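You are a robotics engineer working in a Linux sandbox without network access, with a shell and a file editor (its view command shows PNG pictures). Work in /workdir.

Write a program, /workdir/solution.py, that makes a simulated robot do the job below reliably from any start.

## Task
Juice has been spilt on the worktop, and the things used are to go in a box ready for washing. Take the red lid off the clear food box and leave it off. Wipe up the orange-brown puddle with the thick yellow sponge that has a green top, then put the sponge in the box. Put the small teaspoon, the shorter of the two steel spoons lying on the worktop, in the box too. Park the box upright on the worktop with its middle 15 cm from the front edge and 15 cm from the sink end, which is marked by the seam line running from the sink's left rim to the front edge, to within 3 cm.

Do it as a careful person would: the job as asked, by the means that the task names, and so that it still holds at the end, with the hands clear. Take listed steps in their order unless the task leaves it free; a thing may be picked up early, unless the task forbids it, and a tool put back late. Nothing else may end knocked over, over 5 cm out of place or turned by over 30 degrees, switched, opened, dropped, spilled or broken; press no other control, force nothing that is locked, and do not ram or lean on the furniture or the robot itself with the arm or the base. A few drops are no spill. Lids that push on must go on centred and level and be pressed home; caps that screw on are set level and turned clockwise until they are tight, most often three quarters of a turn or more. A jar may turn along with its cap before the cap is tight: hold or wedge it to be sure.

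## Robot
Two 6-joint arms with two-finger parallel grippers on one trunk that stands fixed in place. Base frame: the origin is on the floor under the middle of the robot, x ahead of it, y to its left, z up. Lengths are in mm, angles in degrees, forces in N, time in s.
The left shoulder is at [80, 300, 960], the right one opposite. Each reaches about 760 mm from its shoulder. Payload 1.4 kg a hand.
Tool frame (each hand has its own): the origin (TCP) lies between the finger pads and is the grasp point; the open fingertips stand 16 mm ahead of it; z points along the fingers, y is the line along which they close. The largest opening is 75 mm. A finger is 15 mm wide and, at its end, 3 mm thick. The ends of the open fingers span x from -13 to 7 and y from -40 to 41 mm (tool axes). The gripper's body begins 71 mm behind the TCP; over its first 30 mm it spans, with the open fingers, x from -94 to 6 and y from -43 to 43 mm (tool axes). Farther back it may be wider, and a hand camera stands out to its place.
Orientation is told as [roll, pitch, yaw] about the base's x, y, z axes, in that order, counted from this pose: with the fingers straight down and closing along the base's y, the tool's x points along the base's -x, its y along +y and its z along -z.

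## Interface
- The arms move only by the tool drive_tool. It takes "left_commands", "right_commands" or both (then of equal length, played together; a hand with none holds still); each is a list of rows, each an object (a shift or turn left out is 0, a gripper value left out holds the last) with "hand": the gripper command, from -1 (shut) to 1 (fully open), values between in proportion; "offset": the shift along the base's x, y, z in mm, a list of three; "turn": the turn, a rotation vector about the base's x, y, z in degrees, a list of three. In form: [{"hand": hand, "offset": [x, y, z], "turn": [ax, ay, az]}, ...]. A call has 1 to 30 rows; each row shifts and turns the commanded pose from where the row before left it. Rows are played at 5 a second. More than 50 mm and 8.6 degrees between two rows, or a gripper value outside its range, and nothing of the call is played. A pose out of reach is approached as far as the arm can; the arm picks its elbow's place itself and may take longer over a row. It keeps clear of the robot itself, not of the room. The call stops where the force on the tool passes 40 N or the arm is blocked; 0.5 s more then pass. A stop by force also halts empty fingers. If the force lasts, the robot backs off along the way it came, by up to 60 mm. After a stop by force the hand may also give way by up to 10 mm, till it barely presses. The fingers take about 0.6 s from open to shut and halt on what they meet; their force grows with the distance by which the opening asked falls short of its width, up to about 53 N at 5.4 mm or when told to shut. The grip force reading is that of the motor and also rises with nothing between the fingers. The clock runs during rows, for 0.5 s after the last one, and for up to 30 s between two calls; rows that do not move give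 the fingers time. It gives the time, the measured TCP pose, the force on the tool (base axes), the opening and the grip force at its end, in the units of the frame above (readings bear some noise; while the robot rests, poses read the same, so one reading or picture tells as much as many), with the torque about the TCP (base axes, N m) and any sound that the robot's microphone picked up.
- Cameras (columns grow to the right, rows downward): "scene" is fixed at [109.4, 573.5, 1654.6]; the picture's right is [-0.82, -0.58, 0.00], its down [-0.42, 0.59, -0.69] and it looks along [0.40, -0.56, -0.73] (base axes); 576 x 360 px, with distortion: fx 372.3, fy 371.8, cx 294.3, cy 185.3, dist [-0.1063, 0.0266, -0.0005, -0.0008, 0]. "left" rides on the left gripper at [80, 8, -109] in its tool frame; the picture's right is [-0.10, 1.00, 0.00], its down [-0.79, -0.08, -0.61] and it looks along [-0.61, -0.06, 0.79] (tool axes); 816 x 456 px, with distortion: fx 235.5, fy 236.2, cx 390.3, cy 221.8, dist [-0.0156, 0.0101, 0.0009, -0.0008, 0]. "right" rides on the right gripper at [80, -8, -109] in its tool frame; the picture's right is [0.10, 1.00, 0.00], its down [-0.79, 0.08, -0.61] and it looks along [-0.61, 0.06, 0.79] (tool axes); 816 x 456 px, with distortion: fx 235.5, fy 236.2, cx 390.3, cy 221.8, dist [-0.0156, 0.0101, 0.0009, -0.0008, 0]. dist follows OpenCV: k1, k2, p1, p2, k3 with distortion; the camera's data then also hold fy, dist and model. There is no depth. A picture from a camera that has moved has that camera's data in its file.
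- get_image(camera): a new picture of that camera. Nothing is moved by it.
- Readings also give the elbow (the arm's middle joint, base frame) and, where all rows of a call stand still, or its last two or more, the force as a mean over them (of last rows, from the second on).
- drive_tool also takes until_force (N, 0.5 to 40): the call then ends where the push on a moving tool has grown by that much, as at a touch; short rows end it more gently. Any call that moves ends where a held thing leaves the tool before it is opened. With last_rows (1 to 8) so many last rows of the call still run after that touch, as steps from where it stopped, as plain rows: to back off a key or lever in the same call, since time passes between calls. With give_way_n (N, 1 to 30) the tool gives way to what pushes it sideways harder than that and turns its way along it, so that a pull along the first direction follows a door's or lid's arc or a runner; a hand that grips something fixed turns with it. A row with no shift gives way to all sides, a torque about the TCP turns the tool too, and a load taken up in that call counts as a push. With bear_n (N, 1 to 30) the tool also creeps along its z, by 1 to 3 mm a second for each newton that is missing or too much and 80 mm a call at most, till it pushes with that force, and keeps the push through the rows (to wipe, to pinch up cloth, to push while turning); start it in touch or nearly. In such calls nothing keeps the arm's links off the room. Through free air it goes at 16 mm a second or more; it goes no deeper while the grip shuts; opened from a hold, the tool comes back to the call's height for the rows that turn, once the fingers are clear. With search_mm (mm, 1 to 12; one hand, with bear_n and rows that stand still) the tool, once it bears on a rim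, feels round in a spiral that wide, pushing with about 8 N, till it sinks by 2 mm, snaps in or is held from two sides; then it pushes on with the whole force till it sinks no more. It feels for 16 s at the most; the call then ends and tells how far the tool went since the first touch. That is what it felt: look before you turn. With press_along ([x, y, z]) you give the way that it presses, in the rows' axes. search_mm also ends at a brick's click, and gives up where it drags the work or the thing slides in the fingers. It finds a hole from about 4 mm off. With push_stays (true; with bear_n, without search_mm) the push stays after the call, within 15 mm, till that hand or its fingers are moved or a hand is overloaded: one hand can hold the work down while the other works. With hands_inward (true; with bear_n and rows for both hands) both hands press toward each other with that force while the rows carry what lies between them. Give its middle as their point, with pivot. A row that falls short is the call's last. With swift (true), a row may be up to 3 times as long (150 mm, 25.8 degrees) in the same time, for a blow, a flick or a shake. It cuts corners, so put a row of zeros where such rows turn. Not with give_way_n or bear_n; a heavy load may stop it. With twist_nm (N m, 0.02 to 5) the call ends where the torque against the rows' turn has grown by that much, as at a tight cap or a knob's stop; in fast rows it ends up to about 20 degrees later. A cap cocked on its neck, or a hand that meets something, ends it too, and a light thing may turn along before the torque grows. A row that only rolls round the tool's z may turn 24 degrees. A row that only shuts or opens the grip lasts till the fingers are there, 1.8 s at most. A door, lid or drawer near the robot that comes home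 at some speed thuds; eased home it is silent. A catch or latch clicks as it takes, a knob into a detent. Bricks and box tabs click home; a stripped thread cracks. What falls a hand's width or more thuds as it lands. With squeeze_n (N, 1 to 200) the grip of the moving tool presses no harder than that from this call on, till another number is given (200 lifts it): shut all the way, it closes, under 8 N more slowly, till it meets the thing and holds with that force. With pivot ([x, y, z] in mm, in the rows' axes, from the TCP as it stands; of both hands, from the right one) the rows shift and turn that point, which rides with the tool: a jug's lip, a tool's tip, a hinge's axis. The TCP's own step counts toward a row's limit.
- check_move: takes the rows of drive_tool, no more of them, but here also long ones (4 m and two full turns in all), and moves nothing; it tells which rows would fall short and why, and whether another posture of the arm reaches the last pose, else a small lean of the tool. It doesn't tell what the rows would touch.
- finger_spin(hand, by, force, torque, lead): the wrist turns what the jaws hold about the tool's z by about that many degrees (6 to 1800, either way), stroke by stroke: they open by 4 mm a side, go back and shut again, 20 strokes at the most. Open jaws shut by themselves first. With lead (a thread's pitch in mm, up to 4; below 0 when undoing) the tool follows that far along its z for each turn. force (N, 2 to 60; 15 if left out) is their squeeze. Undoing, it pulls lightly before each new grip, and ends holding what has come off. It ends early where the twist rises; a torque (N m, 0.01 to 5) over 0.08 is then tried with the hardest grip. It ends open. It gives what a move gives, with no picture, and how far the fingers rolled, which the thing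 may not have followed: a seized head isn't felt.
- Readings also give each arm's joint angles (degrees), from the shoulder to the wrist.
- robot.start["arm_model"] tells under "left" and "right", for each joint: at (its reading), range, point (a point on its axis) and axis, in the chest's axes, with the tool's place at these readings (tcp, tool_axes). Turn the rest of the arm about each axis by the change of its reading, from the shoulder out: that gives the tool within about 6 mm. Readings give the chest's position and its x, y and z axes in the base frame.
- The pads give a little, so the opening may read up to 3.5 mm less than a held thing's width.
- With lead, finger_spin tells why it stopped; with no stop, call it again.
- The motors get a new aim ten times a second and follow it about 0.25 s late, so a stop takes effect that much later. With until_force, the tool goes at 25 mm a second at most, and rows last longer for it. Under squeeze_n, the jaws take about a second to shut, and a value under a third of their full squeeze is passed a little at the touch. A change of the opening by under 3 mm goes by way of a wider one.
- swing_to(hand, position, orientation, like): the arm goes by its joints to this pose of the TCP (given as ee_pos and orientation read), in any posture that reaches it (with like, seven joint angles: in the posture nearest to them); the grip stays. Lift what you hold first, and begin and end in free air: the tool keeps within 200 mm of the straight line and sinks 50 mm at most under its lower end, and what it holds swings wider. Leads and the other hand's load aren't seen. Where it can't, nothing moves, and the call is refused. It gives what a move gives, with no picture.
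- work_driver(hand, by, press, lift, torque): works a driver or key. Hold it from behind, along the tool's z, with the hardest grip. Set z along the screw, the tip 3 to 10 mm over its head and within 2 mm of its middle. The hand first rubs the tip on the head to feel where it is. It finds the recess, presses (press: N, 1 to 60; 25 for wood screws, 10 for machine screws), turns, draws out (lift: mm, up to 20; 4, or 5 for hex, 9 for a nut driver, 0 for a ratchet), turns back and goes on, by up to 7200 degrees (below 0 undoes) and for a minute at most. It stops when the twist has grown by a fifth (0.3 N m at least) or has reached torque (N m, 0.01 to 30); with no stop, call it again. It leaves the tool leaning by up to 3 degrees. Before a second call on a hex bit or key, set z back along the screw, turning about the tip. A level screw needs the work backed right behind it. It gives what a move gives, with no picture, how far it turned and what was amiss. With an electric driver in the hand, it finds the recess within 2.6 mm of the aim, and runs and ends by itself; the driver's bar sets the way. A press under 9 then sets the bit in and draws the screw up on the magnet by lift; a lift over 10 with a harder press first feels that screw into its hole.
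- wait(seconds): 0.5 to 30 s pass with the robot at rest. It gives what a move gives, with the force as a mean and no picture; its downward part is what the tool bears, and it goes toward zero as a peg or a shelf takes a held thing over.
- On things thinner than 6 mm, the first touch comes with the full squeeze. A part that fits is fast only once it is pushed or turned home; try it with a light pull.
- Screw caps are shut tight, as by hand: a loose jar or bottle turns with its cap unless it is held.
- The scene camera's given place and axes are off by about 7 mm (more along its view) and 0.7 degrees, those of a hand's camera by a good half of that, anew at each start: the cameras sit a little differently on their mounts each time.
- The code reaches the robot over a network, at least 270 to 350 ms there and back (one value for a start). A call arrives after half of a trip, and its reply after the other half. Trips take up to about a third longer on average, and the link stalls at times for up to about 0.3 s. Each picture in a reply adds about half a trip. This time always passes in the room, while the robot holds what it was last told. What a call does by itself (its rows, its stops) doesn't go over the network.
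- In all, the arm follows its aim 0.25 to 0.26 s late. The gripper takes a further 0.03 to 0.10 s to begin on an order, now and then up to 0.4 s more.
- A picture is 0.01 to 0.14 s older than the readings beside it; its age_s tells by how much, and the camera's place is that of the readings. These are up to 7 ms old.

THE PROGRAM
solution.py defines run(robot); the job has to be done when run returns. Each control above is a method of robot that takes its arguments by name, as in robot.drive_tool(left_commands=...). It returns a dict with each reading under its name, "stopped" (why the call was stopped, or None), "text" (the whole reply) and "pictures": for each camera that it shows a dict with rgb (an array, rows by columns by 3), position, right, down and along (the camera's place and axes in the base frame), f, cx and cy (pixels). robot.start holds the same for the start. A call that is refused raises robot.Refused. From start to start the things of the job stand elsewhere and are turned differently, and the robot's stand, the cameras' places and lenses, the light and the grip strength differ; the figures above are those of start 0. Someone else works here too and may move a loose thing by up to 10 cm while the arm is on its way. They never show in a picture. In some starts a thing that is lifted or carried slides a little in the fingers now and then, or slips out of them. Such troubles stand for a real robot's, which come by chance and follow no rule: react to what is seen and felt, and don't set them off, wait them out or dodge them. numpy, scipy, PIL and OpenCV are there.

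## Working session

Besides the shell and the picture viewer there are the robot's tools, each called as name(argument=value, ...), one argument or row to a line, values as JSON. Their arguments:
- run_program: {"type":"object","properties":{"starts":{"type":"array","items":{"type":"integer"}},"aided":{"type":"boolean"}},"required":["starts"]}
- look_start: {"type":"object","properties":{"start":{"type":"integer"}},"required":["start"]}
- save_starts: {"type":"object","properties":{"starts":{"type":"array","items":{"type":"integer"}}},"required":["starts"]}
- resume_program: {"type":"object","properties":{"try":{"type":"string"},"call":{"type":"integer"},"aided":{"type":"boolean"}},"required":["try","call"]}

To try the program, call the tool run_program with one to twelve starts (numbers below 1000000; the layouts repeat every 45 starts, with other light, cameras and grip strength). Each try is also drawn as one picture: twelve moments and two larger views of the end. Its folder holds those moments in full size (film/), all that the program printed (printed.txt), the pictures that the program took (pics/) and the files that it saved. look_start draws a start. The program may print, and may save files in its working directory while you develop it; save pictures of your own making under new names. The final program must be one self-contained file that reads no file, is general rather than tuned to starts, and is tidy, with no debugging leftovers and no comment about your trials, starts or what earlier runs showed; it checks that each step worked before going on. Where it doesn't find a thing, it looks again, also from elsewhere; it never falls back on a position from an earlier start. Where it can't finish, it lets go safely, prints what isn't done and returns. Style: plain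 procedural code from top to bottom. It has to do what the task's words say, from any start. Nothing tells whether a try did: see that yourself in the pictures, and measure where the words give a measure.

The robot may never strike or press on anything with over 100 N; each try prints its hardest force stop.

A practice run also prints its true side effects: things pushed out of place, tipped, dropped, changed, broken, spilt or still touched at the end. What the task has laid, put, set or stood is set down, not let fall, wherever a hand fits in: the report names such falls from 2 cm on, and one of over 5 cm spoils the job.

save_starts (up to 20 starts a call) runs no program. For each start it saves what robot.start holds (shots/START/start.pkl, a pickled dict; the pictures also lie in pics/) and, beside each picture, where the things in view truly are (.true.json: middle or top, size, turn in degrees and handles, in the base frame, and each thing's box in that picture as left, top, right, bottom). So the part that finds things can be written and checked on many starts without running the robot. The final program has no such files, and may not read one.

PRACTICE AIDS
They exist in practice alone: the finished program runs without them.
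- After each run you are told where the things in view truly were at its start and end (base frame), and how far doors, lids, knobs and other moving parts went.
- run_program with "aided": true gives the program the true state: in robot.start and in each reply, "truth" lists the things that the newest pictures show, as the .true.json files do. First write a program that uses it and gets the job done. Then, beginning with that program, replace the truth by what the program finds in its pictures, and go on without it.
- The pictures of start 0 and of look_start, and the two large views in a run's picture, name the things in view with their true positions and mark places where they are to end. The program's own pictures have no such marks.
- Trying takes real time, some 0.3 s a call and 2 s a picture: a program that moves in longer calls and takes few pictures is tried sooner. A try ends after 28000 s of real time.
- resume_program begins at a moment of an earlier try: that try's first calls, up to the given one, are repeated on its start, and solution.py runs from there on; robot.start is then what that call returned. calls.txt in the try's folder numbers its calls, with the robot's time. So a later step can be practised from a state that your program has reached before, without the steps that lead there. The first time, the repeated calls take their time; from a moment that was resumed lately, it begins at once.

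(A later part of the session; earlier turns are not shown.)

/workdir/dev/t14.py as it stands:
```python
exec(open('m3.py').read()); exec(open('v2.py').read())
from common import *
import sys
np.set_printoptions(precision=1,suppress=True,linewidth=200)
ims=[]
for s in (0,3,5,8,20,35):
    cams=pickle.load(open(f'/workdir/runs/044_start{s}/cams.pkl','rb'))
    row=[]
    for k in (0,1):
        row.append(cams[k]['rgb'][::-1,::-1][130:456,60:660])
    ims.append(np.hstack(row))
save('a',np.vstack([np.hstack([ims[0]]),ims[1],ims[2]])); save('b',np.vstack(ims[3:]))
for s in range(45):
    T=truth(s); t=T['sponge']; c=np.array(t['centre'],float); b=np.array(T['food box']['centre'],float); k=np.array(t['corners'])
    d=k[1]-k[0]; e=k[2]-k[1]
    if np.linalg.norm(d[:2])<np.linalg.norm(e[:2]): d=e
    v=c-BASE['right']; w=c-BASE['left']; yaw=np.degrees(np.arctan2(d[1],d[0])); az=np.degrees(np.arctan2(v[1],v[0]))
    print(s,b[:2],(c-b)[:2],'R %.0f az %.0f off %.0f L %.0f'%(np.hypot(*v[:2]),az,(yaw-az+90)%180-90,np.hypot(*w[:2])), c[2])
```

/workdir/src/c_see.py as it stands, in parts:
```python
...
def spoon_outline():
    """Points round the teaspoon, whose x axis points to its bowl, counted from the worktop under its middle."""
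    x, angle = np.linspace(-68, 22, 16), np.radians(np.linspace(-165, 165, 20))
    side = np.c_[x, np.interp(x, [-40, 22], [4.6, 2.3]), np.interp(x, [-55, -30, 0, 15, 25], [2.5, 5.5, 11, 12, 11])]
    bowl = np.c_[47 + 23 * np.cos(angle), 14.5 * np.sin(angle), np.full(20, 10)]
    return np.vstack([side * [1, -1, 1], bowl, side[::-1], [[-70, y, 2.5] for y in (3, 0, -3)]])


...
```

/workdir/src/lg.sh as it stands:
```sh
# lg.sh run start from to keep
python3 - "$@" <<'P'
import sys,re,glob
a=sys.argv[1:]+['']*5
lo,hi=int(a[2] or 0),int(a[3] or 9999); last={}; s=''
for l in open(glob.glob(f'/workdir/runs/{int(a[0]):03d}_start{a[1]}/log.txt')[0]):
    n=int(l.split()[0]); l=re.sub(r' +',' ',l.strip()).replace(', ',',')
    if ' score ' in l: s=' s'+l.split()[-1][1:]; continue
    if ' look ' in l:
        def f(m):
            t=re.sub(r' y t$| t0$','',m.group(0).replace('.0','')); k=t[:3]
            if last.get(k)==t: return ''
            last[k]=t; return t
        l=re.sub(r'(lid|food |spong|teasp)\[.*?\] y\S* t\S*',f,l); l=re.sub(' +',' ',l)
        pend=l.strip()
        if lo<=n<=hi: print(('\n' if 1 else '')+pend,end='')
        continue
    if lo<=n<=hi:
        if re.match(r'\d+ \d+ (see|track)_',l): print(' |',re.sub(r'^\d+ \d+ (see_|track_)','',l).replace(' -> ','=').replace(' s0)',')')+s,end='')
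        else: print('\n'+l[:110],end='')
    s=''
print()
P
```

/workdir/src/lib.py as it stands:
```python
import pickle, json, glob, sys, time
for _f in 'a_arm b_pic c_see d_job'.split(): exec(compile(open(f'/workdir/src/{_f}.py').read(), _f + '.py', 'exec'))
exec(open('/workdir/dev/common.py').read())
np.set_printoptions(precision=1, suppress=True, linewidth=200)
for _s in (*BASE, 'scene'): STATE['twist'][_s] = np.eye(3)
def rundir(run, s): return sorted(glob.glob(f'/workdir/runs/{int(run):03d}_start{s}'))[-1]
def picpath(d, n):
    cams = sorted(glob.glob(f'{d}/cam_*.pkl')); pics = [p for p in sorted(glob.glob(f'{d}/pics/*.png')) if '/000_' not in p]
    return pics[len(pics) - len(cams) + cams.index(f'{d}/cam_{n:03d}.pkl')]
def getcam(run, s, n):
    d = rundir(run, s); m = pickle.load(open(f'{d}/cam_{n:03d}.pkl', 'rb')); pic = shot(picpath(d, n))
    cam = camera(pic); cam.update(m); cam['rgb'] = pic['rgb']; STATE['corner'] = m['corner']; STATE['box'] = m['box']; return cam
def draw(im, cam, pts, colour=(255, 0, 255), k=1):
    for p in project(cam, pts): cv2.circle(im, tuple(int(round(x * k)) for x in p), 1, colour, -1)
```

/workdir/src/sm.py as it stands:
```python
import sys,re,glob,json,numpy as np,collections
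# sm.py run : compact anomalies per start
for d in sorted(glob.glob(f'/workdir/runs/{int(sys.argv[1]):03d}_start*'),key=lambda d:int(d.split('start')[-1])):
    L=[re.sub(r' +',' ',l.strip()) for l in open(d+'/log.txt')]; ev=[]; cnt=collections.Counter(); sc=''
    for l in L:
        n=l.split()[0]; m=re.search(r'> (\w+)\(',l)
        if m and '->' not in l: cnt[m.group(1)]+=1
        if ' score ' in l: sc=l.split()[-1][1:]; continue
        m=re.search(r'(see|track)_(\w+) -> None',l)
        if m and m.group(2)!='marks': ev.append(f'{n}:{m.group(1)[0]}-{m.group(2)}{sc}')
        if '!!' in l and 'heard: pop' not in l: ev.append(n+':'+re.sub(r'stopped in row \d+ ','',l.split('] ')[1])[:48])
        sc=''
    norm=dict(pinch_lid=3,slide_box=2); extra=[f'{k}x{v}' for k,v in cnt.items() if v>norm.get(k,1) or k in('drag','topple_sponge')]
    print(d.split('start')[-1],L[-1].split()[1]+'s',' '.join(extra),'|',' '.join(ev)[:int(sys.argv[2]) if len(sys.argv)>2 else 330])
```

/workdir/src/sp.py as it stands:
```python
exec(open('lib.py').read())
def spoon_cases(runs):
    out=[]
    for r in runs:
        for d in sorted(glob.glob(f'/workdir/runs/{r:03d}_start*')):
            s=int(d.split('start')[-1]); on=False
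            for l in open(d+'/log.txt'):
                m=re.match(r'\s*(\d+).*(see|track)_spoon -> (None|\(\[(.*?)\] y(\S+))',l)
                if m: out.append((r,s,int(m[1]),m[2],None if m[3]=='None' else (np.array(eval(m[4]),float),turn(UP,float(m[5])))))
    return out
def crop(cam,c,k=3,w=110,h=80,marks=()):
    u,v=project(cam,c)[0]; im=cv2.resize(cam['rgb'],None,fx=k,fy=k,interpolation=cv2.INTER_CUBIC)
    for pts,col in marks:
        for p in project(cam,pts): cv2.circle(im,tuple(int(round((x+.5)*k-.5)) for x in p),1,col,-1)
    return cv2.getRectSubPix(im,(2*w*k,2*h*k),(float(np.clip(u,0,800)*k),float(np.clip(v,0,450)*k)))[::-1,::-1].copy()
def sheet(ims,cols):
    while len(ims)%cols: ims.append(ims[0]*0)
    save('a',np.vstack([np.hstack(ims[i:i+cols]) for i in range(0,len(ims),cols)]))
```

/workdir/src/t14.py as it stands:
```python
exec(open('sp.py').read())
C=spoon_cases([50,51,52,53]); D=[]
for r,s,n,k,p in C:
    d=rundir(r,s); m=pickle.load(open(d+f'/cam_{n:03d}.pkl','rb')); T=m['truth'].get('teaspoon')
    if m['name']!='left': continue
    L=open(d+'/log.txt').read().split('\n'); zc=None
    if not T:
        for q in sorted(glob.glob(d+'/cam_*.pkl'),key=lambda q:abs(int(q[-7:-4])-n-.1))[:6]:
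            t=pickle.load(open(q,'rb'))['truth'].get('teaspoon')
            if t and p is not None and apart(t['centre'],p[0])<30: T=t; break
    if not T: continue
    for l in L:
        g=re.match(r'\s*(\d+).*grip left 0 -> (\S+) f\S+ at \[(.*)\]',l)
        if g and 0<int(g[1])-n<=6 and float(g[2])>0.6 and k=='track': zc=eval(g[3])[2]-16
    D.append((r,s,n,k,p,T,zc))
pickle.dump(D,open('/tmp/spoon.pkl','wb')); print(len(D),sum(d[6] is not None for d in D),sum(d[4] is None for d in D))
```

run_program(
  starts=[76,37,55,8,25,23,6,7,11,15,33,24],
  aided=true,
)

```text
start 76: the program ran to its end; ended at 105 s after 65 calls; force stops 0; side effects: teaspoon is still touched; sponge was laid on the spill, not wiped over it; picture: runs/054_start76/film.png
truly, at the start (base frame, mm): food box middle [570.0, 50.0, 930.0], turned 0.0 degrees; sponge middle [656.0, -117.0, 916.0]; teaspoon middle [676.0, 253.0, 907.0], turned -75.0 degrees; worktop top [710.0, 520.0, 900.0], turned -90.0 degrees; scouring pad middle [480.0, 400.0, 905.0]; top kitchen drawer middle [572.0, 85.0, 777.0], slid to 0.0 (shut 0.0, open 475.0); lid middle [570.0, 50.0, 959.0], turned 0.0 degrees; second kitchen drawer middle [572.0, 85.0, 634.0], slid to 0.0 (shut 0.0, open 475.0)
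truly, at the end (base frame, mm): food box middle [456.0, -22.0, 930.0], turned -21.0 degrees; sponge middle [656.0, -117.0, 916.0]; teaspoon middle [590.0, 252.0, 946.0], turned -63.0 degrees; scouring pad middle [480.0, 400.0, 905.0]; top kitchen drawer middle [572.0, 85.0, 777.0], slid to 0.0 (shut 0.0, open 475.0); plain spoon middle [706.0, 442.0, 905.0], turned -2.0 degrees; lid middle [456.0, -22.0, 959.0], turned -21.0 degrees; teacup middle [900.0, 200.0, 931.0], turned 110.0 degrees; dish brush middle [825.0, 0.0, 920.0], turned 82.0 degrees; milk pan middle [935.0, 420.0, 949.0], turned 85.0 degrees; second kitchen drawer middle [572.0, 85.0, 634.0], slid to 0.0 (shut 0.0, open 475.0); side plate middle [710.0, 600.0, 910.0], turned -60.0 degrees; steel scourer middle [948.0, 80.0, 917.0], turned -90.0 degrees; milk jug middle [885.0, 585.0, 950.0], turned 60.0 degrees
truly, parts that move: top kitchen drawer slides from 0 (shut) to 475 (open) mm: 0 at the start, 0 to 0 on the way, 0 at the end; second kitchen drawer slides from 0 (shut) to 475 (open) mm: 0 at the start, 0 to 0 on the way, 0 at the end

start 37: the program ran to its end; ended at 98 s after 58 calls; force stops 0; side effects: teaspoon is still touched; sponge was laid on the spill, not wiped over it; picture: runs/054_start37/film.png
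truly, at the start (base frame, mm): food box middle [620.0, 0.0, 930.0], turned 0.0 degrees; sponge middle [645.0, -163.0, 916.0]; teaspoon middle [757.0, 166.0, 907.0], turned 24.0 degrees; worktop top [760.0, 470.0, 900.0], turned -90.0 degrees; scouring pad middle [530.0, 350.0, 905.0]; mug middle [510.0, 634.0, 954.0], turned -90.0 degrees; top kitchen drawer middle [622.0, 35.0, 777.0], slid to 0.0 (shut 0.0, open 475.0); lid middle [620.0, 0.0, 959.0], turned 0.0 degrees
truly, at the end (base frame, mm): food box middle [498.0, -65.0, 930.0], turned -18.0 degrees; sponge middle [645.0, -163.0, 916.0]; teaspoon middle [626.0, 199.0, 946.0], turned 23.0 degrees; worktop top [760.0, 470.0, 900.0], turned -90.0 degrees; scouring pad middle [530.0, 350.0, 905.0]; top kitchen drawer middle [622.0, 35.0, 777.0], slid to 0.0 (shut 0.0, open 475.0); plain spoon middle [756.0, 392.0, 905.0], turned -2.0 degrees; lid middle [498.0, -65.0, 959.0], turned -18.0 degrees; teacup middle [950.0, 150.0, 931.0], turned 110.0 degrees; dish brush middle [875.0, -50.0, 920.0], turned 82.0 degrees; second kitchen drawer middle [622.0, 35.0, 634.0], slid to 0.0 (shut 0.0, open 475.0); milk pan middle [985.0, 370.0, 949.0], turned 85.0 degrees; side plate middle [760.0, 550.0, 910.0], turned -60.0 degrees; steel scourer middle [998.0, 30.0, 917.0], turned -90.0 degrees
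truly, parts that move: top kitchen drawer slides from 0 (shut) to 475 (open) mm: 0 at the start, 0 to 0 on the way, 0 at the end; second kitchen drawer slides from 0 (shut) to 475 (open) mm: 0 at the start, 0 to 0 on the way, 0 at the end; spray bottle trigger turns from 0 (shut) to 20 (open) degrees: -0 at the start, -0 to -0 on the way, -0 at the end; third kitchen drawer slides from 0 (shut) to 475 (open) mm: 0 at the start, 0 to 0 on the way, 0 at the end

start 55: the program ran to its end; ended at 102 s after 62 calls; force stops 0; side effects: teaspoon is still touched; sponge was laid on the spill, not wiped over it; picture: runs/054_start55/film.png
truly, at the start (base frame, mm): food box middle [520.0, 100.0, 930.0], turned 0.0 degrees; sponge middle [611.0, -147.0, 916.0]; teaspoon middle [694.0, 227.0, 907.0], turned -19.0 degrees; worktop top [660.0, 570.0, 900.0], turned -90.0 degrees; scouring pad middle [430.0, 450.0, 905.0]; lid middle [520.0, 100.0, 959.0], turned 0.0 degrees; top kitchen drawer middle [522.0, 135.0, 777.0], slid to 0.0 (shut 0.0, open 475.0)
truly, at the end (base frame, mm): food box middle [399.0, 34.0, 930.0], turned -21.0 degrees; sponge middle [611.0, -147.0, 916.0]; teaspoon middle [594.0, 236.0, 942.0], turned -17.0 degrees; worktop top [660.0, 570.0, 900.0], turned -90.0 degrees; top kitchen drawer middle [522.0, 135.0, 777.0], slid to 0.0 (shut 0.0, open 475.0); dish brush middle [775.0, 50.0, 920.0], turned 82.0 degrees; teacup middle [850.0, 250.0, 931.0], turned 110.0 degrees; scouring pad middle [430.0, 450.0, 905.0]; plain spoon middle [656.0, 492.0, 905.0], turned -2.0 degrees; lid middle [399.0, 34.0, 959.0], turned -21.0 degrees; steel scourer middle [898.0, 130.0, 917.0], turned -90.0 degrees; second kitchen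 drawer middle [522.0, 135.0, 634.0], slid to 0.0 (shut 0.0, open 475.0); milk pan middle [885.0, 470.0, 949.0], turned 85.0 degrees; side plate middle [660.0, 650.0, 910.0], turned -60.0 degrees; bottle brush middle [1005.0, 300.0, 932.0], turned -88.0 degrees; bowl middle [741.0, -515.0, 882.0], turned -90.0 degrees
truly, parts that move: top kitchen drawer slides from 0 (shut) to 475 (open) mm: 0 at the start, 0 to 0 on the way, 0 at the end; second kitchen drawer slides from 0 (shut) to 475 (open) mm: 0 at the start, 0 to 0 on the way, 0 at the end; spray bottle trigger turns from 0 (shut) to 20 (open) degrees: -0 at the start, -0 to -0 on the way, -0 at the end

start 8: the program ran to its end; ended at 97 s after 60 calls; force stops 0; side effects: teaspoon is still touched; sponge was laid on the spill, not wiped over it; picture: runs/054_start8/film.png
truly, at the start (base frame, mm): food box middle [620.0, 100.0, 930.0], turned 0.0 degrees; sponge middle [756.0, -51.0, 916.0]; teaspoon middle [729.0, 244.0, 907.0], turned 109.0 degrees; worktop top [760.0, 570.0, 900.0], turned -90.0 degrees; scouring pad middle [530.0, 450.0, 905.0]; top kitchen drawer middle [622.0, 135.0, 777.0], slid to 0.0 (shut 0.0, open 475.0); lid middle [620.0, 100.0, 959.0], turned 0.0 degrees; second kitchen drawer middle [622.0, 135.0, 634.0], slid to 0.0 (shut 0.0, open 475.0)
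truly, at the end (base frame, mm): food box middle [524.0, 22.0, 930.0], turned -23.0 degrees; sponge middle [756.0, -51.0, 916.0]; teaspoon middle [602.0, 249.0, 939.0], turned 118.0 degrees; worktop top [760.0, 570.0, 900.0], turned -90.0 degrees; top kitchen drawer middle [622.0, 135.0, 777.0], slid to 0.0 (shut 0.0, open 475.0); lid middle [524.0, 22.0, 959.0], turned -23.0 degrees; scouring pad middle [530.0, 450.0, 905.0]; dish brush middle [875.0, 50.0, 920.0], turned 82.0 degrees; plain spoon middle [756.0, 492.0, 905.0], turned -2.0 degrees; second kitchen drawer middle [622.0, 135.0, 634.0], slid to 0.0 (shut 0.0, open 475.0); teacup middle [950.0, 250.0, 931.0], turned 110.0 degrees; steel scourer middle [998.0, 130.0, 917.0], turned -90.0 degrees; milk pan middle [985.0, 470.0, 949.0], turned 85.0 degrees
truly, parts that move: top kitchen drawer slides from 0 (shut) to 475 (open) mm: 0 at the start, 0 to 0 on the way, 0 at the end; second kitchen drawer slides from 0 (shut) to 475 (open) mm: 0 at the start, 0 to 0 on the way, 0 at the end; third kitchen drawer slides from 0 (shut) to 475 (open) mm: 0 at the start, 0 to 0 on the way, 0 at the end

start 25: the program ran to its end; ended at 124 s after 76 calls; force stops 0; side effects: teaspoon is still touched; sponge was laid on the spill, not wiped over it; picture: runs/054_start25/film.png
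truly, at the start (base frame, mm): food box middle [570.0, 0.0, 930.0], turned 0.0 degrees; sponge middle [640.0, -119.0, 916.0]; teaspoon middle [693.0, 136.0, 907.0], turned -46.0 degrees; worktop top [710.0, 470.0, 900.0], turned -90.0 degrees; scouring pad middle [480.0, 350.0, 905.0]; top kitchen drawer middle [572.0, 35.0, 777.0], slid to 0.0 (shut 0.0, open 475.0); lid middle [570.0, 0.0, 959.0], turned 0.0 degrees; second kitchen drawer middle [572.0, 35.0, 634.0], slid to 0.0 (shut 0.0, open 475.0); mug middle [460.0, 634.0, 954.0], turned -90.0 degrees
truly, at the end (base frame, mm): food box middle [461.0, -71.0, 930.0], turned -22.0 degrees; sponge middle [640.0, -119.0, 916.0]; teaspoon middle [599.0, 140.0, 946.0], turned -19.0 degrees; scouring pad middle [480.0, 350.0, 905.0]; lid middle [461.0, -71.0, 959.0], turned -22.0 degrees; dish brush middle [825.0, -50.0, 920.0], turned 82.0 degrees; plain spoon middle [706.0, 392.0, 905.0], turned -2.0 degrees; teacup middle [900.0, 150.0, 931.0], turned 110.0 degrees; steel scourer middle [948.0, 30.0, 917.0], turned -90.0 degrees; milk pan middle [935.0, 370.0, 949.0], turned 85.0 degrees
truly, parts that move: top kitchen drawer slides from 0 (shut) to 475 (open) mm: 0 at the start, 0 to 0 on the way, 0 at the end; second kitchen drawer slides from 0 (shut) to 475 (open) mm: 0 at the start, 0 to 0 on the way, 0 at the end; spray bottle trigger turns from 0 (shut) to 20 (open) degrees: -0 at the start, -0 to -0 on the way, -0 at the end; third kitchen drawer slides from 0 (shut) to 475 (open) mm: 0 at the start, 0 to 0 on the way, 0 at the end

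start 23: the program ran to its end; ended at 94 s after 59 calls; force stops 0; side effects: teaspoon is still touched; sponge was laid on the spill, not wiped over it; picture: runs/054_start23/film.png
truly, at the start (base frame, mm): food box middle [570.0, 50.0, 930.0], turned 0.0 degrees; sponge middle [665.0, -208.0, 917.0]; teaspoon middle [705.0, 274.0, 907.0], turned 50.0 degrees; worktop top [710.0, 520.0, 900.0], turned -90.0 degrees; scouring pad middle [480.0, 400.0, 905.0]; top kitchen drawer middle [572.0, 85.0, 777.0], slid to 0.0 (shut 0.0, open 475.0); lid middle [570.0, 50.0, 959.0], turned 0.0 degrees; second kitchen drawer middle [572.0, 85.0, 634.0], slid to 0.0 (shut 0.0, open 475.0)
truly, at the end (base frame, mm): food box middle [464.0, -27.0, 930.0], turned -21.0 degrees; sponge middle [665.0, -208.0, 917.0]; teaspoon middle [607.0, 283.0, 947.0], turned 48.0 degrees; worktop top [710.0, 520.0, 900.0], turned -90.0 degrees; scouring pad middle [480.0, 400.0, 905.0]; plain spoon middle [706.0, 442.0, 905.0], turned -2.0 degrees; teacup middle [900.0, 200.0, 931.0], turned 110.0 degrees; milk pan middle [935.0, 420.0, 949.0], turned 85.0 degrees; side plate middle [710.0, 600.0, 910.0], turned -60.0 degrees; dish brush middle [825.0, 0.0, 920.0], turned 82.0 degrees; lid middle [464.0, -27.0, 959.0], turned -21.0 degrees; steel scourer middle [948.0, 80.0, 917.0], turned -90.0 degrees; milk jug middle [885.0, 585.0, 950.0], turned 60.0 degrees; mug middle [460.0, 684.0, 954.0], turned -90.0 degrees
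truly, parts that move: top kitchen drawer slides from 0 (shut) to 475 (open) mm: 0 at the start, 0 to 0 on the way, 0 at the end; second kitchen drawer slides from 0 (shut) to 475 (open) mm: 0 at the start, 0 to 0 on the way, 0 at the end

start 6: the program ran to its end; ended at 81 s after 49 calls; force stops 0; side effects: teaspoon is still touched; sponge was laid on the spill, not wiped over it; picture: runs/054_start6/film.png
truly, at the start (base frame, mm): food box middle [570.0, 0.0, 930.0], turned 0.0 degrees; sponge middle [695.0, -168.0, 916.0]; teaspoon middle [688.0, 148.0, 907.0], turned 72.0 degrees; worktop top [710.0, 470.0, 900.0], turned -90.0 degrees; scouring pad middle [480.0, 350.0, 905.0]; top kitchen drawer middle [572.0, 35.0, 777.0], slid to 0.0 (shut 0.0, open 475.0); lid middle [570.0, 0.0, 959.0], turned 0.0 degrees; second kitchen drawer middle [572.0, 35.0, 634.0], slid to 0.0 (shut 0.0, open 475.0)
truly, at the end (base frame, mm): food box middle [456.0, -71.0, 930.0], turned -21.0 degrees; sponge middle [695.0, -168.0, 916.0]; teaspoon middle [612.0, 160.0, 948.0], turned 110.0 degrees; scouring pad middle [480.0, 350.0, 905.0]; lid middle [456.0, -71.0, 959.0], turned -21.0 degrees; dish brush middle [825.0, -50.0, 920.0], turned 82.0 degrees; teacup middle [900.0, 150.0, 931.0], turned 110.0 degrees; milk pan middle [935.0, 370.0, 949.0], turned 85.0 degrees; steel scourer middle [948.0, 30.0, 917.0], turned -90.0 degrees
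truly, parts that move: top kitchen drawer slides from 0 (shut) to 475 (open) mm: 0 at the start, 0 to 0 on the way, 0 at the end; second kitchen drawer slides from 0 (shut) to 475 (open) mm: 0 at the start, 0 to 0 on the way, 0 at the end; spray bottle trigger turns from 0 (shut) to 20 (open) degrees: -0 at the start, -0 to -0 on the way, -0 at the end; third kitchen drawer slides from 0 (shut) to 475 (open) mm: 0 at the start, 0 to 0 on the way, 0 at the end

start 7: the program ran to its end; ended at 76 s after 47 calls; force stops 0; side effects: teaspoon is still touched; sponge was laid on the spill, not wiped over it; picture: runs/054_start7/film.png
truly, at the start (base frame, mm): food box middle [520.0, 0.0, 930.0], turned 0.0 degrees; sponge middle [586.0, -131.0, 916.0]; teaspoon middle [678.0, 160.0, 907.0], turned -77.0 degrees; worktop top [660.0, 470.0, 900.0], turned -90.0 degrees; scouring pad middle [430.0, 350.0, 905.0]; mug middle [410.0, 634.0, 954.0], turned -90.0 degrees; lid middle [520.0, 0.0, 959.0], turned 0.0 degrees; plain spoon middle [656.0, 392.0, 905.0], turned -2.0 degrees; top kitchen drawer middle [522.0, 35.0, 777.0], slid to 0.0 (shut 0.0, open 475.0)
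truly, at the end (base frame, mm): food box middle [412.0, -79.0, 930.0], turned -21.0 degrees; sponge middle [586.0, -131.0, 916.0]; teaspoon middle [613.0, 160.0, 943.0], turned -46.0 degrees; top kitchen drawer middle [522.0, 35.0, 777.0], slid to 0.0 (shut 0.0, open 475.0); teacup middle [850.0, 150.0, 931.0], turned 110.0 degrees; dish brush middle [775.0, -50.0, 920.0], turned 82.0 degrees; plain spoon middle [656.0, 392.0, 905.0], turned -2.0 degrees; scouring pad middle [430.0, 350.0, 905.0]; lid middle [412.0, -79.0, 959.0], turned -21.0 degrees; milk pan middle [885.0, 370.0, 949.0], turned 85.0 degrees; steel scourer middle [898.0, 30.0, 917.0], turned -90.0 degrees; second kitchen drawer middle [522.0, 35.0, 634.0], slid to 0.0 (shut 0.0, open 475.0); side plate middle [660.0, 550.0, 910.0], turned -60.0 degrees; bottle brush middle [1005.0, 200.0, 932.0], turned -88.0 degrees; milk jug middle [835.0, 535.0, 950.0], turned 60.0 degrees; spray bottle middle [965.0, -90.0, 1035.0], turned -105.0 degrees
truly, parts that move: top kitchen drawer slides from 0 (shut) to 475 (open) mm: 0 at the start, 0 to 0 on the way, 0 at the end; second kitchen drawer slides from 0 (shut) to 475 (open) mm: 0 at the start, 0 to 0 on the way, 0 at the end; spray bottle trigger turns from 0 (shut) to 20 (open) degrees: -0 at the start, -0 to -0 on the way, -0 at the end

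start 11: the program ran to its end; ended at 83 s after 51 calls; force stops 0; side effects: teaspoon is still touched; sponge was laid on the spill, not wiped over it; picture: runs/054_start11/film.png
truly, at the start (base frame, mm): food box middle [570.0, 0.0, 930.0], turned 0.0 degrees; sponge middle [645.0, -168.0, 916.0]; teaspoon middle [678.0, 170.0, 907.0], turned -165.0 degrees; worktop top [710.0, 470.0, 900.0], turned -90.0 degrees; scouring pad middle [480.0, 350.0, 905.0]; top kitchen drawer middle [572.0, 35.0, 777.0], slid to 0.0 (shut 0.0, open 475.0); lid middle [570.0, 0.0, 959.0], turned 0.0 degrees; second kitchen drawer middle [572.0, 35.0, 634.0], slid to 0.0 (shut 0.0, open 475.0); mug middle [460.0, 634.0, 954.0], turned -90.0 degrees
truly, at the end (base frame, mm): food box middle [445.0, -65.0, 930.0], turned -21.0 degrees; sponge middle [645.0, -168.0, 916.0]; teaspoon middle [596.0, 199.0, 922.0], turned -162.0 degrees; worktop top [710.0, 470.0, 900.0], turned -90.0 degrees; scouring pad middle [480.0, 350.0, 905.0]; plain spoon middle [706.0, 392.0, 905.0], turned -2.0 degrees; teacup middle [900.0, 150.0, 931.0], turned 110.0 degrees; dish brush middle [825.0, -50.0, 920.0], turned 82.0 degrees; milk pan middle [935.0, 370.0, 949.0], turned 85.0 degrees; lid middle [445.0, -65.0, 959.0], turned -21.0 degrees; side plate middle [710.0, 550.0, 910.0], turned -60.0 degrees; steel scourer middle [948.0, 30.0, 917.0], turned -90.0 degrees; milk jug middle [885.0, 535.0, 950.0], turned 60.0 degrees; bottle brush middle [1055.0, 200.0, 932.0], turned -88.0 degrees
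truly, parts that move: top kitchen drawer slides from 0 (shut) to 475 (open) mm: 0 at the start, 0 to 0 on the way, 0 at the end; second kitchen drawer slides from 0 (shut) to 475 (open) mm: 0 at the start, 0 to 0 on the way, 0 at the end

start 15: the program ran to its end; ended at 80 s after 51 calls; force stops 0; side effects: teaspoon is still touched; sponge was laid on the spill, not wiped over it; picture: runs/054_start15/film.png
truly, at the start (base frame, mm): food box middle [520.0, 50.0, 930.0], turned 0.0 degrees; sponge middle [622.0, -83.0, 916.0]; teaspoon middle [684.0, 160.0, 907.0], turned 0.0 degrees; worktop top [660.0, 520.0, 900.0], turned -90.0 degrees; scouring pad middle [430.0, 400.0, 905.0]; lid middle [520.0, 50.0, 959.0], turned 0.0 degrees; top kitchen drawer middle [522.0, 85.0, 777.0], slid to 0.0 (shut 0.0, open 475.0); mug middle [410.0, 684.0, 954.0], turned -90.0 degrees; plain spoon middle [656.0, 442.0, 905.0], turned -2.0 degrees
truly, at the end (base frame, mm): food box middle [428.0, -26.0, 930.0], turned -22.0 degrees; sponge middle [622.0, -83.0, 916.0]; teaspoon middle [589.0, 181.0, 940.0], turned 17.0 degrees; worktop top [660.0, 520.0, 900.0], turned -90.0 degrees; top kitchen drawer middle [522.0, 85.0, 777.0], slid to 0.0 (shut 0.0, open 475.0); dish brush middle [775.0, 0.0, 920.0], turned 82.0 degrees; teacup middle [850.0, 200.0, 931.0], turned 110.0 degrees; plain spoon middle [656.0, 442.0, 905.0], turned -2.0 degrees; scouring pad middle [430.0, 400.0, 905.0]; lid middle [428.0, -26.0, 959.0], turned -22.0 degrees; steel scourer middle [898.0, 80.0, 917.0], turned -90.0 degrees; milk pan middle [885.0, 420.0, 949.0], turned 85.0 degrees; second kitchen drawer middle [522.0, 85.0, 634.0], slid to 0.0 (shut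 0.0, open 475.0); bottle brush middle [1005.0, 250.0, 932.0], turned -88.0 degrees; side plate middle [660.0, 600.0, 910.0], turned -60.0 degrees; spray bottle middle [965.0, -40.0, 1035.0], turned -105.0 degrees
truly, parts that move: top kitchen drawer slides from 0 (shut) to 475 (open) mm: 0 at the start, 0 to 0 on the way, 0 at the end; second kitchen drawer slides from 0 (shut) to 475 (open) mm: 0 at the start, 0 to 0 on the way, 0 at the end; spray bottle trigger turns from 0 (shut) to 20 (open) degrees: -0 at the start, -0 to -0 on the way, -0 at the end; third kitchen drawer slides from 0 (shut) to 475 (open) mm: 0 at the start, 0 to 0 on the way, 0 at the end

start 33: the program ran to its end; ended at 96 s after 59 calls; force stops 1, the hardest at 40 N; side effects: teaspoon is still touched; sponge was laid on the spill, not wiped over it; picture: runs/054_start33/film.png
truly, at the start (base frame, mm): food box middle [570.0, 50.0, 930.0], turned 0.0 degrees; sponge middle [616.0, -179.0, 916.0]; teaspoon middle [678.0, 209.0, 907.0], turned -73.0 degrees; worktop top [710.0, 520.0, 900.0], turned -90.0 degrees; scouring pad middle [480.0, 400.0, 905.0]; top kitchen drawer middle [572.0, 85.0, 777.0], slid to 0.0 (shut 0.0, open 475.0); lid middle [570.0, 50.0, 959.0], turned 0.0 degrees; second kitchen drawer middle [572.0, 85.0, 634.0], slid to 0.0 (shut 0.0, open 475.0)
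truly, at the end (base frame, mm): food box middle [468.0, -27.0, 930.0], turned -21.0 degrees; sponge middle [616.0, -179.0, 916.0]; teaspoon middle [591.0, 216.0, 943.0], turned -69.0 degrees; worktop top [710.0, 520.0, 900.0], turned -90.0 degrees; scouring pad middle [480.0, 400.0, 905.0]; lid middle [468.0, -27.0, 959.0], turned -21.0 degrees; plain spoon middle [706.0, 442.0, 905.0], turned -2.0 degrees; dish brush middle [825.0, 0.0, 920.0], turned 82.0 degrees; teacup middle [900.0, 200.0, 931.0], turned 110.0 degrees; milk pan middle [935.0, 420.0, 949.0], turned 85.0 degrees; steel scourer middle [948.0, 80.0, 917.0], turned -90.0 degrees; side plate middle [710.0, 600.0, 910.0], turned -60.0 degrees
truly, parts that move: top kitchen drawer slides from 0 (shut) to 475 (open) mm: 0 at the start, 0 to 0 on the way, 0 at the end; second kitchen drawer slides from 0 (shut) to 475 (open) mm: 0 at the start, 0 to 0 on the way, 0 at the end; third kitchen drawer slides from 0 (shut) to 475 (open) mm: 0 at the start, 0 to 0 on the way, 0 at the end

start 24: the program ran to its end; ended at 80 s after 48 calls; force stops 0; side effects: teaspoon is still touched; sponge was laid on the spill, not wiped over it; picture: runs/054_start24/film.png
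truly, at the start (base frame, mm): food box middle [620.0, 50.0, 930.0], turned 0.0 degrees; sponge middle [706.0, -76.0, 916.0]; teaspoon middle [683.0, 273.0, 907.0], turned -115.0 degrees; worktop top [760.0, 520.0, 900.0], turned -90.0 degrees; scouring pad middle [530.0, 400.0, 905.0]; top kitchen drawer middle [622.0, 85.0, 777.0], slid to 0.0 (shut 0.0, open 475.0); lid middle [620.0, 50.0, 959.0], turned 0.0 degrees; mug middle [510.0, 684.0, 954.0], turned -90.0 degrees
truly, at the end (base frame, mm): food box middle [520.0, -26.0, 930.0], turned -20.0 degrees; sponge middle [706.0, -76.0, 916.0]; teaspoon middle [608.0, 278.0, 954.0], turned -116.0 degrees; worktop top [760.0, 520.0, 900.0], turned -90.0 degrees; scouring pad middle [530.0, 400.0, 905.0]; plain spoon middle [756.0, 442.0, 905.0], turned -2.0 degrees; lid middle [520.0, -26.0, 959.0], turned -20.0 degrees; side plate middle [760.0, 600.0, 910.0], turned -60.0 degrees; teacup middle [950.0, 200.0, 931.0], turned 110.0 degrees; dish brush middle [875.0, 0.0, 920.0], turned 82.0 degrees; milk pan middle [985.0, 420.0, 949.0], turned 85.0 degrees; mug middle [510.0, 684.0, 954.0], turned -90.0 degrees; milk jug middle [935.0, 585.0, 950.0], turned 60.0 degrees; steel scourer middle [998.0, 80.0, 917.0], turned -90.0 degrees
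truly, parts that move: top kitchen drawer slides from 0 (shut) to 475 (open) mm: 0 at the start, 0 to 0 on the way, 0 at the end; second kitchen drawer slides from 0 (shut) to 475 (open) mm: 0 at the start, 0 to 0 on the way, 0 at the end
```

```bash
cd /workdir/src; python3 sm.py 54 200; sh lg.sh 54 33 24 | sed 's/| box=[^|]*//' | cut -c1-130; for s in 25 11; do sh lg.sh 54 $s 26| sed 's/| box=[^|]*//' | grep -v 'grip left 75\|spoon_hold'| cut -c1-130; done
```

```text
6 80s dragx1 | 25:t-box.13
7 75s dragx1 | 22:t-box.13 35:t-box.12
8 97s dragx2 | 25:t-box.12 31:t-spoon.17 35:t-box.13 48:t-box.14
11 82s dragx1 | 39:t-box.14
15 80s dragx1 | 26:t-box.11 39:t-box.08
23 93s dragx1 | 24:t-box.12 37:t-box.09 47:t-box.10
24 79s dragx1 | 24:t-box.15 37:t-box.16
25 124s dragx3 | 25:t-box.12 38:t-box.15 38:s-spoon0.66
33 95s dragx1 | 26:t-box.13 39:t-box.09 43:(left hand): the force on the tool passed its li
37 97s dragx2 | 26:t-box.13 29:t-spoon.13
55 101s dragx2 | 25:t-box.07 38:t-box.07 51:t-box.07
76 104s dragx1 | 25:t-box.10 38:t-box.11 49:(left hand): the held thing left the tool; the c 53:t-box.11

24 37 grip left 75 -> 74.8 f0.0 at [393,408,1093]
26 39 look left [520,236,1069] lid[468,-27,959] y-21 food [468,-27,930] y-21 | spoon=([687,205,904] y-73) s.55 | spoon=([687,205,9
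26 39 spoon_hold -> None
26 39 > drag(left,([687,205,904] y-73 s0),track_spoon,[4,18,2],60,[-89,13,0],0)
29 45 look left [656,213,986] | spoon=([686,207,907] y-68) s.56
32 48 look left [694,210,944] | spoon=([678,203,914] y-70) s.73
36 57 grip left 75 -> 74.9 f0.1 at [604,219,965]
39 62 look left [522,232,1056] teasp[585,216,907] y-71 t18 | spoon=([591,211,906] y-70) s.63 | spoon=([591,211,906] y-70)
39 62 spoon_hold -> ([-5,0,18] y-175 s33)
42 66 look left [593,239,998] | spoon=([599,207,907] y-75) s.55
43 69 !! ['left'] stopped in row 3 (left hand): the force on the tool passed its limit at 40 N (the readings a
44 70 grip left 75 -> 75.0 f0.1 at [605,218,936]
47 75 look left [484,226,1058] | spoon=([590,210,907] y-71) s.67 | spoon=([590,210,907] y-71)
47 75 spoon_hold -> ([-5,0,18] y-175 s33)
50 79 look left [572,241,999] | spoon=([594,206,900] y-74) s.54
53 83 look left [589,215,927] | spoon=([593,202,901] y-73) s.48
57 93 grip left 0 -> 4.7 f19.7 at [591,207,922]
58 95 take_spoon -> [-5.00,33.04]
59 95 look left [606,205,978] teasp[590,216,943] y-69 t2

28 42 look left [647,154,981] | spoon=([708,131,895] y-44) s.41
31 46 look left [697,140,935] | spoon=([694,132,903] y-45) s.58
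38 60 look left [512,183,1055] teasp[669,125,907] y-26 t13 | spoon=None s0.66
40 62 look left [454,272,1119] | spoon=([677,122,897] y-31) s.44 | spoon=([677,122,897] y-31)
40 62 > drag(left,([677,122,897] y-31 s0),track_spoon,[-13,-1,2],60,[-93,27,0],0)
43 68 look left [616,142,980] | spoon=([677,127,893] y-25) s.38
45 71 look left [654,133,927] teasp[670,125,907] y-26 t13 | spoon=([675,126,897] y-24) s.39
52 85 look left [508,170,1058] teasp[666,119,907] y-19 t13 | spoon=([665,118,907] y-17) s.45 | spoon=([665,118,907] y-17)
52 85 > drag(left,([665,118,907] y-17 s0),track_spoon,[-18,-5,2],60,[-83,25,0],0)
55 90 look left [598,132,992] | spoon=([663,116,911] y-16) s.37
57 92 look left [633,120,945] | spoon=([669,114,904] y-19) s.37
64 107 look left [507,166,1058] teasp[597,138,907] y-19 | spoon=([599,136,903] y-19) s.64 | spoon=([599,136,903] y-19)
67 110 look left [568,146,987] | spoon=([602,136,901] y-19) s.53
70 113 look left [592,141,943] | spoon=([601,136,904] y-18) s.47
74 122 grip left 0 -> 5.2 f19.7 at [596,138,921]
75 124 take_spoon -> [-5.00,32.88]
76 124 look left [596,138,959] teasp[599,140,946] y-19 t7

26 40 look left [477,205,1076] lid[445,-65,959] y-21 food [445,-65,930] y-21 | spoon=([682,170,891] y-165) s.55 | spoon=([682,170,
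26 40 > drag(left,([682,170,891] y-165 s0),track_spoon,[23,12,2],60,[-89,18,0],0)
29 46 look left [613,164,974] | spoon=([688,172,889] y-165) s.49
32 49 look left [660,156,925] | spoon=([685,172,890] y-164) s.32
39 64 look left [482,213,1069] teasp[591,190,907] y-163 t13 | spoon=([591,192,897] y-160) s.51 | spoon=([591,192,897] y-160)
42 68 look left [567,183,986] | spoon=([621,193,885] y-161) s.33
45 71 look left [621,192,931] | spoon=([618,202,878] y-162) s.44
49 80 grip left 0 -> 7.1 f22.9 at [628,207,908]
50 82 take_spoon -> [5.00,40.19]
51 82 look left [629,210,925] teasp[596,199,922] y-162 t2
```

```bash
cd /workdir/src; sed -i 's/spoon_cases(\[50,51,52,53\])/spoon_cases([50,51,52,53,54])/' t14.py; python3 t14.py; cat > t11.py <<'E'
exec(open('sp.py').read())
C={(r,s,n):p for r,s,n,k,p in spoon_cases([54])}
ims=[]
for s,n,m in ((11,39,39),(11,42,42),(11,45,45),(8,31,28),(37,29,26),(25,45,45),(25,55,55),(33,32,32)):
    cam=getcam(54,s,n); p=C[54,s,m]
    im=crop(cam,p[0],2,95,95,[(spoon_outline()[::2]@p[1].T+p[0],(255,0,255))]); cv2.putText(im,f'{s} {n} {p[0]}',(3,14),0,.5,(255,0,0),1); ims.append(im)
sheet(ims,4)
E
python3 t11.py; sh lg.sh 54 8 25 34| sed 's/| box=[^|]*//' | cut -c1-130;  sh lg.sh 54 37 23 33| sed 's/| box=[^|]*//' | cut -c1-130
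```

```text
344 39 57

25 38 look left [526,278,1078] lid[524,22,959] y-23 food [524,22,930] y-23 | spoon=([735,246,909] y115) s.53 | spoon=([735,246,909
25 38 spoon_hold -> None
25 38 > drag(left,([735,246,909] y115 s0),track_spoon,[7,-17,2],60,[-132,11,0],0)
28 43 look left [695,262,986] | spoon=([730,249,906] y104) s.38
31 47 look left [738,262,949] teasp[727,244,907] y109 t1 | spoon=None s.17
32 49 grip left 75 -> 74.6 f0.0 at [743,258,960]

23 37 > take_spoon([681,167,900])
24 38 grip left 75 -> 74.8 f0.0 at [394,408,1093]
26 41 look left [526,199,1080] lid[498,-65,959] y-18 food [498,-65,930] y-18 | spoon=([747,170,898] y23) s.51 | spoon=([747,170,89
26 41 spoon_hold -> None
26 41 > drag(left,([747,170,898] y23 s0),track_spoon,[-11,-14,2],60,[-138,26,0],0)
29 47 look left [694,162,985] | spoon=None s.13
30 50 grip left 75 -> 75.1 f0.1 at [688,162,986]
33 55 look left [498,219,1064] | spoon=([757,173,894] y19) s.48 | spoon=([757,173,894] y19)
33 55 spoon_hold -> None
33 55 > drag(left,([757,173,894] y19 s0),track_spoon,[-12,-13,2],60,[-138,25,0],0)
```

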